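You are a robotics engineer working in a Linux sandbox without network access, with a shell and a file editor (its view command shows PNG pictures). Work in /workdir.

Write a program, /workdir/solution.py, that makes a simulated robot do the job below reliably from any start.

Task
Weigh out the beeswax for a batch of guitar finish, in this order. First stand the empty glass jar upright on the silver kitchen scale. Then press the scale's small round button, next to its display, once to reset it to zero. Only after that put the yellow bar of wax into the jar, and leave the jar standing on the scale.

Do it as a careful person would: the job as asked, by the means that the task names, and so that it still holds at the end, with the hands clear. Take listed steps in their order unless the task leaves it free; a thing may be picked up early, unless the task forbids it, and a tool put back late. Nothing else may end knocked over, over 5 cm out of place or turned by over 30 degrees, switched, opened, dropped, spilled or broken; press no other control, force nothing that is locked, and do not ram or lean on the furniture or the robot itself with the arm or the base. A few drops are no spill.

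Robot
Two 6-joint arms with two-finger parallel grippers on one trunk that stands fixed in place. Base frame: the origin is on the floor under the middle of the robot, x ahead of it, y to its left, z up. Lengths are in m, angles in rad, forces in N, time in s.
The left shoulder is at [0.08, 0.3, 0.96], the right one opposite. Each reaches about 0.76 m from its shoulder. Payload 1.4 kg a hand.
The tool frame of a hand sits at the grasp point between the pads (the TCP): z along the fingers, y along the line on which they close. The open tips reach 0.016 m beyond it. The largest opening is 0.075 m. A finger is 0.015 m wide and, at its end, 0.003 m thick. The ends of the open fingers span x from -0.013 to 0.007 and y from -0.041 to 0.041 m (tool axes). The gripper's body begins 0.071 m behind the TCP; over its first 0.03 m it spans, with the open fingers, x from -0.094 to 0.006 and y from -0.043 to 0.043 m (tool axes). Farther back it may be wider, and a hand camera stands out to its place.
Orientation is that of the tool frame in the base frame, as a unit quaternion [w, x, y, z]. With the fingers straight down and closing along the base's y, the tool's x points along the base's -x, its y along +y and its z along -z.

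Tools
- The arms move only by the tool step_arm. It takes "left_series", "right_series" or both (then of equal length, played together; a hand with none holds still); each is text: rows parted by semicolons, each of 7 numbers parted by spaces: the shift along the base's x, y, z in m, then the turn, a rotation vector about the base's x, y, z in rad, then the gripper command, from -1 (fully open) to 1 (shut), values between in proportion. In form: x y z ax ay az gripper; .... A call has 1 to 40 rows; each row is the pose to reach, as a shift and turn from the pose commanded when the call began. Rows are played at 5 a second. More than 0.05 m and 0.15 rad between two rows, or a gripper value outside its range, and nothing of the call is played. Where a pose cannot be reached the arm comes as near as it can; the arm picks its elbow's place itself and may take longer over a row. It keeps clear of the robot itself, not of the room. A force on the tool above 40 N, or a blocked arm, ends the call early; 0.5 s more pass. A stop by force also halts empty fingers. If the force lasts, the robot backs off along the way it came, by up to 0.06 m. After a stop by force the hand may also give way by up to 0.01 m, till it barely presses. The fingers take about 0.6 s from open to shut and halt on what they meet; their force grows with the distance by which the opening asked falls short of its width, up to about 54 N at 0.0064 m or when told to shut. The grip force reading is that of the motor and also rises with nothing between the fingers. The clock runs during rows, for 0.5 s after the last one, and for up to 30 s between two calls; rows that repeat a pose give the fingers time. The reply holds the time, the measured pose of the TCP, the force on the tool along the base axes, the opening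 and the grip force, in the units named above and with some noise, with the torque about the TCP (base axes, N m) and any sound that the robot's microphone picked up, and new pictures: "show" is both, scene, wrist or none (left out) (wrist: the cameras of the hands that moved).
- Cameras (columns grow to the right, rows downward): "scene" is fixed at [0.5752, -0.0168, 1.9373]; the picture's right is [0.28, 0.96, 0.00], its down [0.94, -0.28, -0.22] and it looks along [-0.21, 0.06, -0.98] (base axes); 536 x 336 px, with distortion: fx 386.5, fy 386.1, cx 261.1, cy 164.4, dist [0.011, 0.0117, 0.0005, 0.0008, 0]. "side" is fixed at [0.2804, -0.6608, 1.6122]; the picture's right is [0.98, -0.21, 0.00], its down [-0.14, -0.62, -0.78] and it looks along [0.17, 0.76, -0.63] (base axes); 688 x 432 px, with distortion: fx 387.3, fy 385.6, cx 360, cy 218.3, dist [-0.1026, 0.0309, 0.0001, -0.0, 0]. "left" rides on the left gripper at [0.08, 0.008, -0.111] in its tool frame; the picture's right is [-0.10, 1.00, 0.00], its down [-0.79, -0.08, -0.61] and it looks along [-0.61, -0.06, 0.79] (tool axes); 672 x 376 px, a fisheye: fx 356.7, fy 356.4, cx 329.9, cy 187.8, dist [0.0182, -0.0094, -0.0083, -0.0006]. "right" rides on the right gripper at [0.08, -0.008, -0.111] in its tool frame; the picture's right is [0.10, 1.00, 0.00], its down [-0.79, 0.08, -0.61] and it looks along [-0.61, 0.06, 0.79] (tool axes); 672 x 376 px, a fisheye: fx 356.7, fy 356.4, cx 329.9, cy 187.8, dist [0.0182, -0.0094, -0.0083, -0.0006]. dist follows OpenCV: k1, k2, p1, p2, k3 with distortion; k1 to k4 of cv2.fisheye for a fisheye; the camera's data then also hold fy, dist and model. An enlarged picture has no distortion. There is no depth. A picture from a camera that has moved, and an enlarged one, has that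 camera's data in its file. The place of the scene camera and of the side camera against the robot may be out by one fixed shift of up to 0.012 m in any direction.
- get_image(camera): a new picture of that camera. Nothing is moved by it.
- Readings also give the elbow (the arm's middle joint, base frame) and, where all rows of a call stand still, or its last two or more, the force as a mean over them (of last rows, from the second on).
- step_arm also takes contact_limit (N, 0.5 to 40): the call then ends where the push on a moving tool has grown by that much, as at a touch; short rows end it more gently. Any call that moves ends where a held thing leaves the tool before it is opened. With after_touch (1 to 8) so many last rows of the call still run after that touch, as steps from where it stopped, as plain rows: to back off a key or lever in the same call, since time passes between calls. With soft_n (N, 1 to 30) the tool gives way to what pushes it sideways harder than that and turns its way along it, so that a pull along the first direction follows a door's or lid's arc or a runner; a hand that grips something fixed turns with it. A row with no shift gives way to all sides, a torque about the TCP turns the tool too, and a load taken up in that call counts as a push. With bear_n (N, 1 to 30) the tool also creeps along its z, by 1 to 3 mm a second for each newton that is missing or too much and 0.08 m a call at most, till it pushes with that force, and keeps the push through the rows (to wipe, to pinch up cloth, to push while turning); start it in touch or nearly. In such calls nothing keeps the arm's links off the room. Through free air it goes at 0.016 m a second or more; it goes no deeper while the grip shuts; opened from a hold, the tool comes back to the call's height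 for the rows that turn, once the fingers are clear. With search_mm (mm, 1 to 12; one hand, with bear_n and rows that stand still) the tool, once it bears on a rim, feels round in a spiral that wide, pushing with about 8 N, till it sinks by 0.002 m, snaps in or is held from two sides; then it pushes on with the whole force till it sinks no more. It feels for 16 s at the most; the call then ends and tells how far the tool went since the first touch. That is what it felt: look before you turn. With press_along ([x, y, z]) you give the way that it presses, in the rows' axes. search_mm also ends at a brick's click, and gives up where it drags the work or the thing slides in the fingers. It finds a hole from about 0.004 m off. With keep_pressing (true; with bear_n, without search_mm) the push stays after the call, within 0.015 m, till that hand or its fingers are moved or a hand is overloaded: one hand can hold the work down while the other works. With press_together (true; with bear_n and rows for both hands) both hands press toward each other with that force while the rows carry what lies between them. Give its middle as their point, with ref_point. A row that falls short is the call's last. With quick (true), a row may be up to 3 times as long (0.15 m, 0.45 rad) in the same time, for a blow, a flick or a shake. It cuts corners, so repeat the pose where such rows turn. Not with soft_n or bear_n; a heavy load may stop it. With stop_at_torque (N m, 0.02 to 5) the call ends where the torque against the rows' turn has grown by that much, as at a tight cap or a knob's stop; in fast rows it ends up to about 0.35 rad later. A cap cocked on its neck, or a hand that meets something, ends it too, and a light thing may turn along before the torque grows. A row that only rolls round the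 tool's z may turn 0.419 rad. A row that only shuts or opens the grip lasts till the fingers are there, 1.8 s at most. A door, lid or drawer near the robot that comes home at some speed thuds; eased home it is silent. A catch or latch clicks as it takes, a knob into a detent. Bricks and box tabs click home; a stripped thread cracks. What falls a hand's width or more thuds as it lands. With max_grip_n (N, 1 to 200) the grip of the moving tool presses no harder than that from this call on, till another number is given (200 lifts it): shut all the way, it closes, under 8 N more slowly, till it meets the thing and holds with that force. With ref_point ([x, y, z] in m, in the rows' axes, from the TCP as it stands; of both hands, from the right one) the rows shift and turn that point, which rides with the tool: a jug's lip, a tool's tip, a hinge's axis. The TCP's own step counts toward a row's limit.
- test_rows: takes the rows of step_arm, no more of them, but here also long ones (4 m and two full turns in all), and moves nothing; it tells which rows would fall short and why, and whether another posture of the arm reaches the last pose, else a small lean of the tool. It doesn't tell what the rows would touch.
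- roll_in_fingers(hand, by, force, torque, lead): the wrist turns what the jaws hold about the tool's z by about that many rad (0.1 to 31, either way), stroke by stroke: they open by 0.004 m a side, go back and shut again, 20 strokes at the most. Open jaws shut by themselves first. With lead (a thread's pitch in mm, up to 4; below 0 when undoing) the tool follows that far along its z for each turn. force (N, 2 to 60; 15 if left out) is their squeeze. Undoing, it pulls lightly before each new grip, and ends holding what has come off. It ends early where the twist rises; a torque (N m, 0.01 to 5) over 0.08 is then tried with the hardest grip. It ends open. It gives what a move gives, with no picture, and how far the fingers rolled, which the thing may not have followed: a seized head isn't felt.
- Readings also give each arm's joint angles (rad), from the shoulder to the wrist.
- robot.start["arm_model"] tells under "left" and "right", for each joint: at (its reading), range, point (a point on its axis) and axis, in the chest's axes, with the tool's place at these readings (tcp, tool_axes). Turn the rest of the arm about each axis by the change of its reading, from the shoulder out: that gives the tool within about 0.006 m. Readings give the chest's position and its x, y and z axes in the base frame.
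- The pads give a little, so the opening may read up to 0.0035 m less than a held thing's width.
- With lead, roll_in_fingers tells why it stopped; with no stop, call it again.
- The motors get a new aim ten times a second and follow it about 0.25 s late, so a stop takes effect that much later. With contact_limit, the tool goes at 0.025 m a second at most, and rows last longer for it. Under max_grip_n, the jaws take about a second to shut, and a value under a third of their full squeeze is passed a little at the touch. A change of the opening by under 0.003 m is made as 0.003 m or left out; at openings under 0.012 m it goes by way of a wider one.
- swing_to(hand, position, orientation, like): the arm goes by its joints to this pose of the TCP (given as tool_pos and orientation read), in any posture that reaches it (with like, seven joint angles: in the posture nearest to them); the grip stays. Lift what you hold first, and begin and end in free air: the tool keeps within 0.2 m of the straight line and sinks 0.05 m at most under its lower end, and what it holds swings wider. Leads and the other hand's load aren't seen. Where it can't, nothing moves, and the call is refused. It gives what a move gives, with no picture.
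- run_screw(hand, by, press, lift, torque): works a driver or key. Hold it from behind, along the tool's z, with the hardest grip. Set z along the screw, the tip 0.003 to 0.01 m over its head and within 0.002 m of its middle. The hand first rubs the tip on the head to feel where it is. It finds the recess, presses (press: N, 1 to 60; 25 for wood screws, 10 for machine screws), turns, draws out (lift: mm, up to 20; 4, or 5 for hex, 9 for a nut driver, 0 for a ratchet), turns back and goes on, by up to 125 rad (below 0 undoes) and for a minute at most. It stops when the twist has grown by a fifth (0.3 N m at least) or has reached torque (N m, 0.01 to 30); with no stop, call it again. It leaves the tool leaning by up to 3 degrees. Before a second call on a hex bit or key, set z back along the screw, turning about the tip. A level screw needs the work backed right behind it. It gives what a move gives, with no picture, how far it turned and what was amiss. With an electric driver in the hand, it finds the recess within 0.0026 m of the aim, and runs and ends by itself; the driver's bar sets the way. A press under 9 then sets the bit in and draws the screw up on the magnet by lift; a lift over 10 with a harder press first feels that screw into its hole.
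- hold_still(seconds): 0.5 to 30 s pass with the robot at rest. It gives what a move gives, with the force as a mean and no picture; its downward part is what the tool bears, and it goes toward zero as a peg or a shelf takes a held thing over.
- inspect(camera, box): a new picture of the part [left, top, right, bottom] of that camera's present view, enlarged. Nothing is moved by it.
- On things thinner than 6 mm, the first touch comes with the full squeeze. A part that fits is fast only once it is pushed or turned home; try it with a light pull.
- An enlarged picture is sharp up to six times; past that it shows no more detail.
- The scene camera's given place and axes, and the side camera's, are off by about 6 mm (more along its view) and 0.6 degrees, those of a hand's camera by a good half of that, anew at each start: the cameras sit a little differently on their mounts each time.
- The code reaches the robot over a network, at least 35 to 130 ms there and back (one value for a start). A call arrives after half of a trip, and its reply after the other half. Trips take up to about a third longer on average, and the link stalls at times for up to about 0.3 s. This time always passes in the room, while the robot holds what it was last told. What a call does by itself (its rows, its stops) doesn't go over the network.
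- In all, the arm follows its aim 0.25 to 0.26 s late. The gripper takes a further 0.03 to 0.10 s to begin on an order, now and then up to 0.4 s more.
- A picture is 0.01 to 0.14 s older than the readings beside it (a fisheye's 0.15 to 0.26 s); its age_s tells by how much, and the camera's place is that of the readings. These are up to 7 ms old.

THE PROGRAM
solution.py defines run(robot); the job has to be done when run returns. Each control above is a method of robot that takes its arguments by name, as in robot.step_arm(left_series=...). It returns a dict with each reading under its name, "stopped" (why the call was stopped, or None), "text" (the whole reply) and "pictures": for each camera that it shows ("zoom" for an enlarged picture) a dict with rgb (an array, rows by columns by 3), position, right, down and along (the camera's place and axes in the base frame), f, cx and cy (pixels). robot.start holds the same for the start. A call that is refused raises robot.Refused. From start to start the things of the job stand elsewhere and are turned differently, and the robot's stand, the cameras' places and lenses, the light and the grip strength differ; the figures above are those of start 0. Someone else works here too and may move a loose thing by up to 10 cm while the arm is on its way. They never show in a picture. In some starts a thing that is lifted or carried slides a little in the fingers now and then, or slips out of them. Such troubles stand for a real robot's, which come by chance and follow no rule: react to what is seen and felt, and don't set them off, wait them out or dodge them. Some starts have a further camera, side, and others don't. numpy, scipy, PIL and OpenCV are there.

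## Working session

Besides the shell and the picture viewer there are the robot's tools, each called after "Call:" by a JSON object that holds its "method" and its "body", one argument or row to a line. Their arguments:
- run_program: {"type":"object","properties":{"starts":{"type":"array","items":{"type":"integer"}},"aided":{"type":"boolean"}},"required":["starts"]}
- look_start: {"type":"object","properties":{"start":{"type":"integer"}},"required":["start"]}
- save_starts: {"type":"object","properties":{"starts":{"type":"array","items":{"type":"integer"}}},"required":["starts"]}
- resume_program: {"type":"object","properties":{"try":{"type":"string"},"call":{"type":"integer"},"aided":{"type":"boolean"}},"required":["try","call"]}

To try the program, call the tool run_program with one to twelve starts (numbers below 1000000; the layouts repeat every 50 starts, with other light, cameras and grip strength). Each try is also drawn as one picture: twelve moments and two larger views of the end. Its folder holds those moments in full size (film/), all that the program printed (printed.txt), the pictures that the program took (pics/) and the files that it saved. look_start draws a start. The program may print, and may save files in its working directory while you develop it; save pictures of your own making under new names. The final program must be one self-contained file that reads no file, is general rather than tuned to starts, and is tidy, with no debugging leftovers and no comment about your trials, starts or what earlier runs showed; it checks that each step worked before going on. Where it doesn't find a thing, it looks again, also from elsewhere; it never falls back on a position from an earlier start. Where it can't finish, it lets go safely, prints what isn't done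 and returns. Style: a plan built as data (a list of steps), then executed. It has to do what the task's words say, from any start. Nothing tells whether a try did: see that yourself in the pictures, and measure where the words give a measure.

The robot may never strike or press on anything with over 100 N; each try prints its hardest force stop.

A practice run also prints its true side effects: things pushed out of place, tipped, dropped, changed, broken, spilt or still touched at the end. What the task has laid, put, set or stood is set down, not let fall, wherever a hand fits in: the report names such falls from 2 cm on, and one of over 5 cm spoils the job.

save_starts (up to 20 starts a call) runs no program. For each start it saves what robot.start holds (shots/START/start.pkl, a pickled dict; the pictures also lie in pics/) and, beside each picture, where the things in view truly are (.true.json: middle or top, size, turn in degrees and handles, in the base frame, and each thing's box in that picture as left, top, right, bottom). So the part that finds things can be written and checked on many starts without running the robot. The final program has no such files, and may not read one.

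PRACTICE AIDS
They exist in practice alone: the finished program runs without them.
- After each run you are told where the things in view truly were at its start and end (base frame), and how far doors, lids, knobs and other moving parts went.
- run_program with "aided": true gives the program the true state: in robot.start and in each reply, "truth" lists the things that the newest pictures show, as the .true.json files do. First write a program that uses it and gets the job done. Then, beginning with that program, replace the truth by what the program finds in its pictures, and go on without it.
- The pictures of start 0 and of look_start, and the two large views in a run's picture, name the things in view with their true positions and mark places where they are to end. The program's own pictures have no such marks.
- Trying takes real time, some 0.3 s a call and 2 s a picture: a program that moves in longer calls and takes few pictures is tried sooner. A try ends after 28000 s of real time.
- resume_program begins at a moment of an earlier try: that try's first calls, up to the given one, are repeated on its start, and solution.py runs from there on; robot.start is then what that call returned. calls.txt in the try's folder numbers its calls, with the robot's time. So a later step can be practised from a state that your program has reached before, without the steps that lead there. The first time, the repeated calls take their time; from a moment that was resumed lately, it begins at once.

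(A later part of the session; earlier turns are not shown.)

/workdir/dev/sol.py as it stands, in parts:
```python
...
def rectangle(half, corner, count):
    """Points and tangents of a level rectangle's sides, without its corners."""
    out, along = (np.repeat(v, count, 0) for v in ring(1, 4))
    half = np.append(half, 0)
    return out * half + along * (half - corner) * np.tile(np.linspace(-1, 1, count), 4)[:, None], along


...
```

Call:
{"method": "run_program", "body": {
  "starts": [40,41,42,43,44,45,46,47,48,49],
  "aided": false
}}

```text
start 40: the program ran to its end; ended at 276 s after 352 calls; force stops 0; side effects: none; picture: runs/038_start40/film.png
truly, at the start (base frame, m): brush jar middle [0.517, 0.342, 0.955], turned 179.0 degrees; kitchen scale middle [0.51, -0.079, 0.909], turned -98.0 degrees; kitchen scale tare button middle [0.417, -0.121, 0.919], slid to -0.0 (shut 0.0, open 0.002); beeswax bar middle [0.478, -0.261, 0.912], turned -34.0 degrees; try square middle [0.712, 0.483, 0.908], turned -88.0 degrees; eraser middle [0.7, 0.35, 0.906], turned -70.0 degrees
truly, at the end (base frame, m): brush jar middle [0.511, -0.079, 0.973], turned 135.0 degrees; kitchen scale middle [0.51, -0.079, 0.909], turned -98.0 degrees; kitchen scale tare button middle [0.417, -0.121, 0.919], slid to -0.0 (shut 0.0, open 0.002); beeswax bar middle [0.513, -0.078, 0.957], turned 171.0 degrees
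truly, parts that move: kitchen scale tare button slides from 0 (shut) to 2 (open) mm: -0 at the start, -0 to 2 on the way, -0 at the end
Done: the jar stands on the zeroed scale, with the wax in it.

start 41: the program ran to its end; ended at 254 s after 347 calls; force stops 0; side effects: none; picture: runs/038_start41/film.png
truly, at the start (base frame, m): brush jar middle [0.526, 0.279, 0.955], turned 42.0 degrees; kitchen scale middle [0.512, 0.003, 0.909], turned -79.0 degrees; kitchen scale tare button middle [0.438, -0.067, 0.919], slid to -0.0 (shut 0.0, open 0.002); beeswax bar middle [0.453, -0.216, 0.912], turned -36.0 degrees; pencil middle [0.73, 0.207, 0.904], turned -82.0 degrees; try square middle [0.762, 0.483, 0.908], turned -88.0 degrees; eraser middle [0.75, 0.35, 0.906], turned -70.0 degrees
truly, at the end (base frame, m): brush jar middle [0.506, 0.002, 0.973], turned 42.0 degrees; kitchen scale middle [0.512, 0.003, 0.909], turned -79.0 degrees; kitchen scale tare button middle [0.438, -0.067, 0.919], slid to -0.0 (shut 0.0, open 0.002); beeswax bar middle [0.51, 0.002, 0.957], turned 172.0 degrees
truly, parts that move: kitchen scale tare button slides from 0 (shut) to 2 (open) mm: -0 at the start, -0 to 2 on the way, -0 at the end
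Done: the jar stands on the zeroed scale, with the wax in it.

start 42: the program ran to its end; ended at 240 s after 342 calls; force stops 0; side effects: none; picture: runs/038_start42/film.png
truly, at the start (base frame, m): brush jar middle [0.557, 0.207, 0.955], turned -49.0 degrees; kitchen scale middle [0.494, -0.008, 0.909], turned -75.0 degrees; kitchen scale tare button middle [0.426, -0.084, 0.919], slid to -0.0 (shut 0.0, open 0.002); beeswax bar middle [0.567, -0.358, 0.912], turned 83.0 degrees; try square middle [0.762, 0.433, 0.908], turned -88.0 degrees; eraser middle [0.75, 0.3, 0.906], turned -70.0 degrees; pencil middle [0.73, 0.157, 0.904], turned -82.0 degrees
truly, at the end (base frame, m): brush jar middle [0.496, -0.009, 0.973], turned -48.0 degrees; kitchen scale middle [0.494, -0.008, 0.909], turned -75.0 degrees; kitchen scale tare button middle [0.426, -0.084, 0.919], slid to -0.0 (shut 0.0, open 0.002); beeswax bar middle [0.496, -0.005, 0.957], turned -92.0 degrees
truly, parts that move: kitchen scale tare button slides from 0 (shut) to 2 (open) mm: -0 at the start, -0 to 2 on the way, -0 at the end
Done: the jar stands on the zeroed scale, with the wax in it.

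start 43: the program ran to its end; ended at 247 s after 349 calls; force stops 0; side effects: none; picture: runs/038_start43/film.png
truly, at the start (base frame, m): brush jar middle [0.494, 0.284, 0.955], turned -17.0 degrees; kitchen scale middle [0.501, 0.005, 0.909], turned -65.0 degrees; kitchen scale tare button middle [0.446, -0.081, 0.919], slid to -0.0 (shut 0.0, open 0.002); beeswax bar middle [0.444, -0.187, 0.912], turned 153.0 degrees; pencil middle [0.68, 0.207, 0.904], turned -82.0 degrees; try square middle [0.712, 0.483, 0.908], turned -88.0 degrees; eraser middle [0.7, 0.35, 0.906], turned -70.0 degrees
truly, at the end (base frame, m): brush jar middle [0.501, 0.004, 0.973], turned -17.0 degrees; kitchen scale middle [0.501, 0.005, 0.909], turned -65.0 degrees; kitchen scale tare button middle [0.446, -0.081, 0.919], slid to -0.0 (shut 0.0, open 0.002); beeswax bar middle [0.497, 0.001, 0.957], turned -158.0 degrees
truly, parts that move: kitchen scale tare button slides from 0 (shut) to 2 (open) mm: -0 at the start, -0 to 2 on the way, -0 at the end
Done: the jar stands on the zeroed scale, with the wax in it.

start 44: the program ran to its end; ended at 268 s after 356 calls; force stops 0; side effects: none; picture: runs/038_start44/film.png
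truly, at the start (base frame, m): brush jar middle [0.442, 0.295, 0.955], turned -154.0 degrees; kitchen scale middle [0.442, -0.04, 0.909], turned -85.0 degrees; kitchen scale tare button middle [0.361, -0.102, 0.919], slid to -0.0 (shut 0.0, open 0.002); beeswax bar middle [0.621, -0.217, 0.912], turned 113.0 degrees; pencil middle [0.68, 0.207, 0.904], turned -82.0 degrees; try square middle [0.712, 0.483, 0.908], turned -88.0 degrees; eraser middle [0.7, 0.35, 0.906], turned -70.0 degrees
truly, at the end (base frame, m): brush jar middle [0.444, -0.04, 0.973], turned 159.0 degrees; kitchen scale middle [0.442, -0.04, 0.909], turned -85.0 degrees; kitchen scale tare button middle [0.361, -0.102, 0.919], slid to -0.0 (shut 0.0, open 0.002); beeswax bar middle [0.45, -0.038, 0.957], turned 19.0 degrees
truly, parts that move: kitchen scale tare button slides from 0 (shut) to 2 (open) mm: -0 at the start, -0 to 2 on the way, -0 at the end
Done: the jar stands on the zeroed scale, with the wax in it.

start 45: the program ran to its end; ended at 307 s after 407 calls; force stops 0; side effects: none; picture: runs/038_start45/film.png
truly, at the start (base frame, m): brush jar middle [0.635, 0.228, 0.955], turned 150.0 degrees; kitchen scale middle [0.558, 0.032, 0.909], turned -101.0 degrees; kitchen scale tare button middle [0.463, -0.005, 0.919], slid to -0.0 (shut 0.0, open 0.002); beeswax bar middle [0.543, -0.174, 0.912], turned 150.0 degrees; pencil middle [0.73, 0.207, 0.904], turned -82.0 degrees; try square middle [0.762, 0.483, 0.908], turned -88.0 degrees; eraser middle [0.75, 0.35, 0.906], turned -70.0 degrees
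truly, at the end (base frame, m): brush jar middle [0.54, 0.025, 0.973], turned 130.0 degrees; kitchen scale middle [0.558, 0.032, 0.909], turned -101.0 degrees; kitchen scale tare button middle [0.463, -0.005, 0.919], slid to -0.0 (shut 0.0, open 0.002); beeswax bar middle [0.535, 0.024, 0.957], turned -152.0 degrees
truly, parts that move: kitchen scale tare button slides from 0 (shut) to 2 (open) mm: -0 at the start, -0 to 2 on the way, -0 at the end; bevel tongue turns from 0 (shut) to 175 (open) degrees: 9 at the start, 9 to 9 on the way, 9 at the end
Setback (stand the jar on the scale): the jar has slid to the very fingertips
Done: the jar stands on the zeroed scale, with the wax in it.

start 46: the program ran to its end; ended at 249 s after 331 calls; force stops 0; side effects: none; picture: runs/038_start46/film.png
truly, at the start (base frame, m): brush jar middle [0.425, 0.248, 0.955], turned 42.0 degrees; kitchen scale middle [0.535, 0.091, 0.909], turned -87.0 degrees; kitchen scale tare button middle [0.452, 0.032, 0.919], slid to -0.0 (shut 0.0, open 0.002); beeswax bar middle [0.47, -0.272, 0.912], turned -49.0 degrees; try square middle [0.712, 0.483, 0.908], turned -88.0 degrees; eraser middle [0.7, 0.35, 0.906], turned -70.0 degrees; pencil middle [0.68, 0.207, 0.904], turned -82.0 degrees
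truly, at the end (base frame, m): brush jar middle [0.524, 0.082, 0.973], turned 39.0 degrees; kitchen scale middle [0.535, 0.091, 0.909], turned -87.0 degrees; kitchen scale tare button middle [0.452, 0.032, 0.919], slid to -0.0 (shut 0.0, open 0.002); beeswax bar middle [0.526, 0.084, 0.957], turned -137.0 degrees
truly, parts that move: kitchen scale tare button slides from 0 (shut) to 2 (open) mm: -0 at the start, -0 to 2 on the way, -0 at the end
Done: the jar stands on the zeroed scale, with the wax in it.

start 47: the program ran to its end; ended at 268 s after 356 calls; force stops 0; side effects: none; picture: runs/038_start47/film.png
truly, at the start (base frame, m): brush jar middle [0.443, 0.168, 0.955], turned -30.0 degrees; kitchen scale middle [0.646, -0.026, 0.909], turned -100.0 degrees; kitchen scale tare button middle [0.552, -0.066, 0.919], slid to -0.0 (shut 0.0, open 0.002); beeswax bar middle [0.467, -0.169, 0.912], turned -129.0 degrees; pencil middle [0.73, 0.207, 0.904], turned -82.0 degrees; try square middle [0.762, 0.483, 0.908], turned -88.0 degrees; eraser middle [0.75, 0.35, 0.906], turned -70.0 degrees
truly, at the end (base frame, m): brush jar middle [0.624, -0.036, 0.973], turned -50.0 degrees; kitchen scale middle [0.646, -0.026, 0.909], turned -100.0 degrees; kitchen scale tare button middle [0.552, -0.066, 0.919], slid to -0.0 (shut 0.0, open 0.002); beeswax bar middle [0.624, -0.037, 0.957], turned -122.0 degrees
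truly, parts that move: kitchen scale tare button slides from 0 (shut) to 2 (open) mm: -0 at the start, -0 to 2 on the way, -0 at the end; bevel locking knob turns from 0 (shut) to 120 (open) degrees: 0 at the start, 0 to 0 on the way, 0 at the end
Done: the jar stands on the zeroed scale, with the wax in it.

start 48: the program ran to its end; ended at 261 s after 358 calls; force stops 0; side effects: none; picture: runs/038_start48/film.png
truly, at the start (base frame, m): brush jar middle [0.465, 0.195, 0.955], turned -94.0 degrees; kitchen scale middle [0.62, 0.0, 0.909], turned -90.0 degrees; kitchen scale tare button middle [0.534, -0.055, 0.919], slid to -0.0 (shut 0.0, open 0.002); beeswax bar middle [0.546, -0.143, 0.912], turned -150.0 degrees; pencil middle [0.73, 0.207, 0.904], turned -82.0 degrees; try square middle [0.762, 0.483, 0.908], turned -88.0 degrees
truly, at the end (base frame, m): brush jar middle [0.601, -0.008, 0.973], turned -86.0 degrees; kitchen scale middle [0.62, 0.0, 0.909], turned -90.0 degrees; kitchen scale tare button middle [0.534, -0.055, 0.919], slid to -0.0 (shut 0.0, open 0.002); beeswax bar middle [0.604, -0.006, 0.957], turned 26.0 degrees
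truly, parts that move: kitchen scale tare button slides from 0 (shut) to 2 (open) mm: -0 at the start, -0 to 2 on the way, -0 at the end
Done: the jar stands on the zeroed scale, with the wax in it.

start 49: the program ran to its end; ended at 400 s after 478 calls; force stops 0; side effects: none; picture: runs/038_start49/film.png
truly, at the start (base frame, m): brush jar middle [0.388, 0.173, 0.955], turned 23.0 degrees; kitchen scale middle [0.528, -0.158, 0.909], turned -81.0 degrees; kitchen scale tare button middle [0.452, -0.226, 0.919], slid to -0.0 (shut 0.0, open 0.002); beeswax bar middle [0.412, -0.31, 0.912], turned 173.0 degrees; try square middle [0.712, 0.433, 0.908], turned -88.0 degrees; eraser middle [0.7, 0.3, 0.906], turned -70.0 degrees; pencil middle [0.68, 0.157, 0.904], turned -82.0 degrees
truly, at the end (base frame, m): brush jar middle [0.529, -0.159, 0.973], turned 15.0 degrees; kitchen scale middle [0.528, -0.158, 0.909], turned -81.0 degrees; kitchen scale tare button middle [0.452, -0.226, 0.919], slid to -0.0 (shut 0.0, open 0.002); beeswax bar middle [0.533, -0.156, 0.957], turned 22.0 degrees
truly, parts that move: kitchen scale tare button slides from 0 (shut) to 2 (open) mm: -0 at the start, -0 to 2 on the way, -0 at the end
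Setback (stand the wax on end): stopped in row 1 (right hand): the held thing left the tool; the commanded pose is now the measured one
Setback (lower the wax into the jar): stopped in row 6 (right hand): the held thing left the tool; the commanded pose is now the measured one
Setback (lower the wax into the jar): stopped in row 5 (right hand): the held thing left the tool; the commanded pose is now the measured one
Setback (lower the wax into the jar): stopped in row 7 (right hand): the held thing left the tool; the commanded pose is now the measured one
Done: the jar stands on the zeroed scale, with the wax in it.
```

```bash
cd /workdir; cmp solution.py dev/final_v2.py && cmp solution.py runs/038_start49/solution.py && echo same; ls runs/038_start49 runs/038_start49/film | head -30; ls runs/038_start49/pics | tail -12; cat runs/038_start49/printed.txt
```

```text
same
runs/038_start49:
calls.txt
film
film.png
pics
printed.txt
solution.py

runs/038_start49/film:
00_0s.png
01_16s.png
02_37s.png
03_63s.png
04_88s.png
05_110s.png
06_138s.png
07_183s.png
08_234s.png
09_277s.png
10_343s.png
11_400s.png
510_zoom.json
510_zoom.png
511_zoom.json
511_zoom.png
512_zoom.json
512_zoom.png
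513_zoom.json
513_zoom.png
514_zoom.json
514_zoom.png
515_zoom.json
515_zoom.png
Setback (stand the wax on end): stopped in row 1 (right hand): the held thing left the tool; the commanded pose is now the measured one
Setback (lower the wax into the jar): stopped in row 6 (right hand): the held thing left the tool; the commanded pose is now the measured one
Setback (lower the wax into the jar): stopped in row 5 (right hand): the held thing left the tool; the commanded pose is now the measured one
Setback (lower the wax into the jar): stopped in row 7 (right hand): the held thing left the tool; the commanded pose is now the measured one
Done: the jar stands on the zeroed scale, with the wax in it.
```

View /workdir/runs/038_start49/film.png

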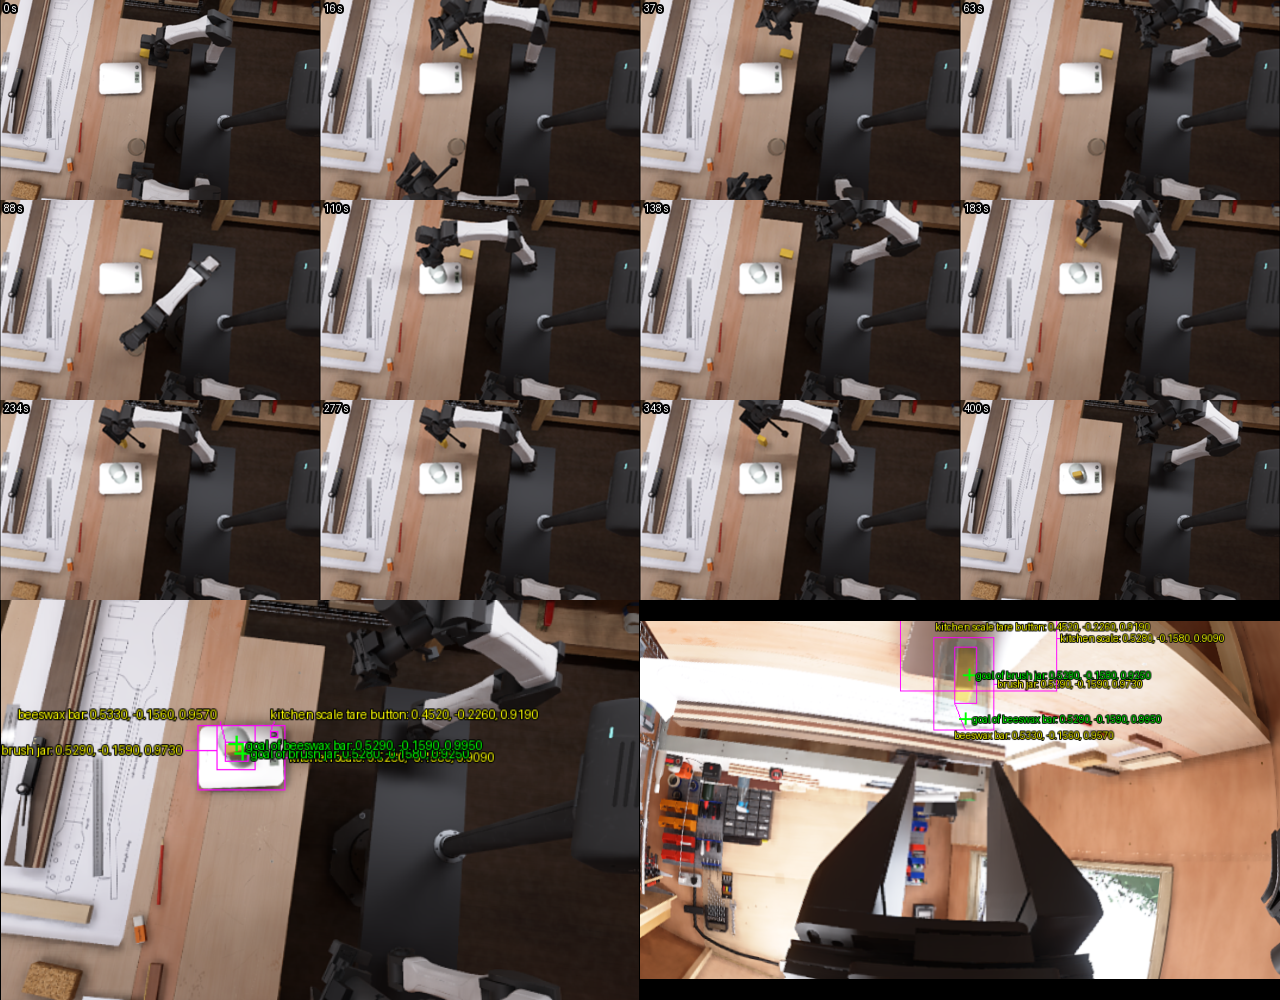

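View /workdir/runs/038_start45/film.png

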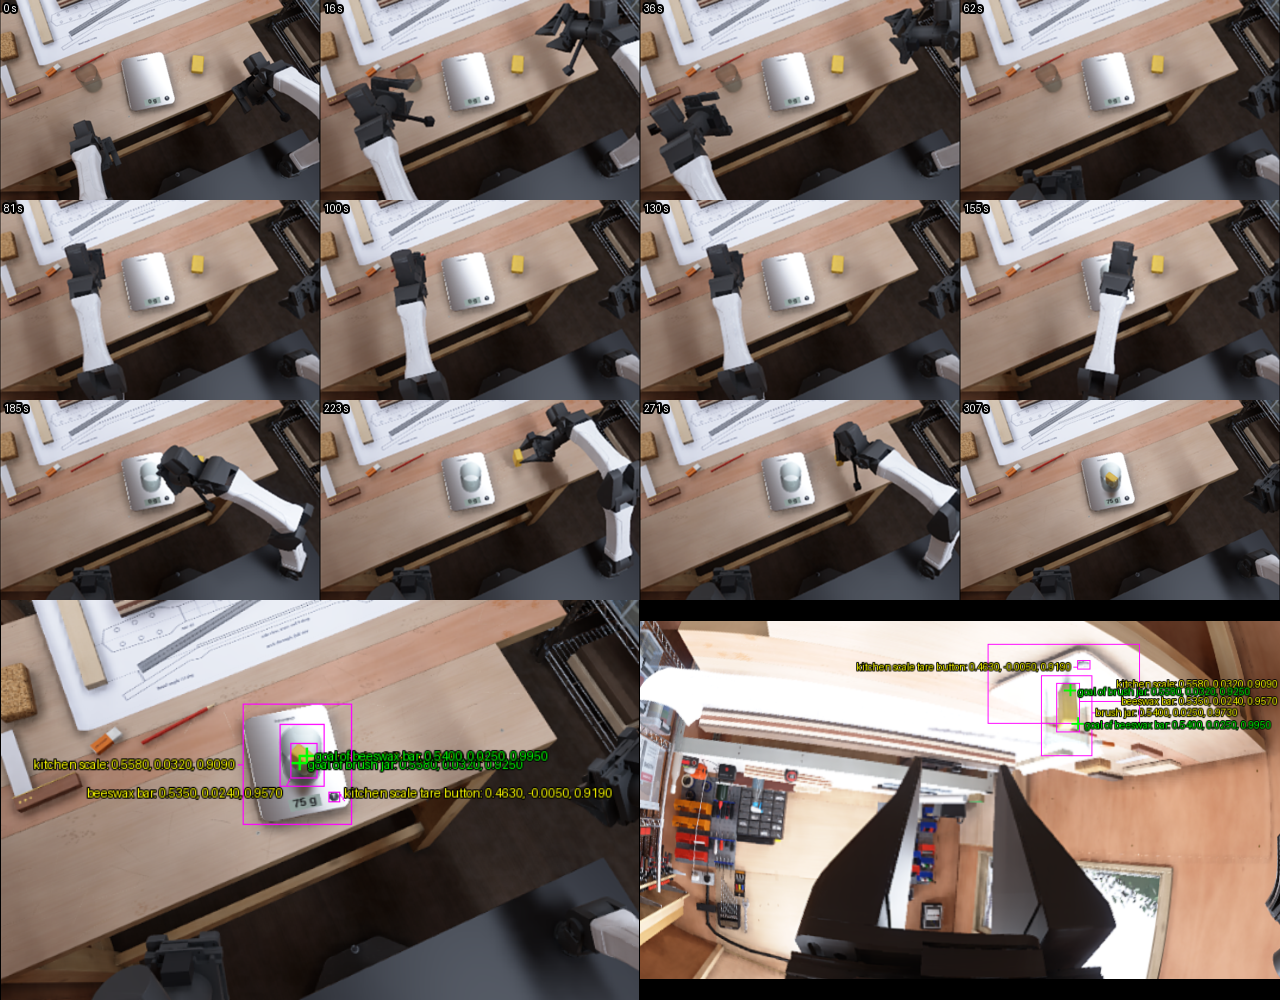

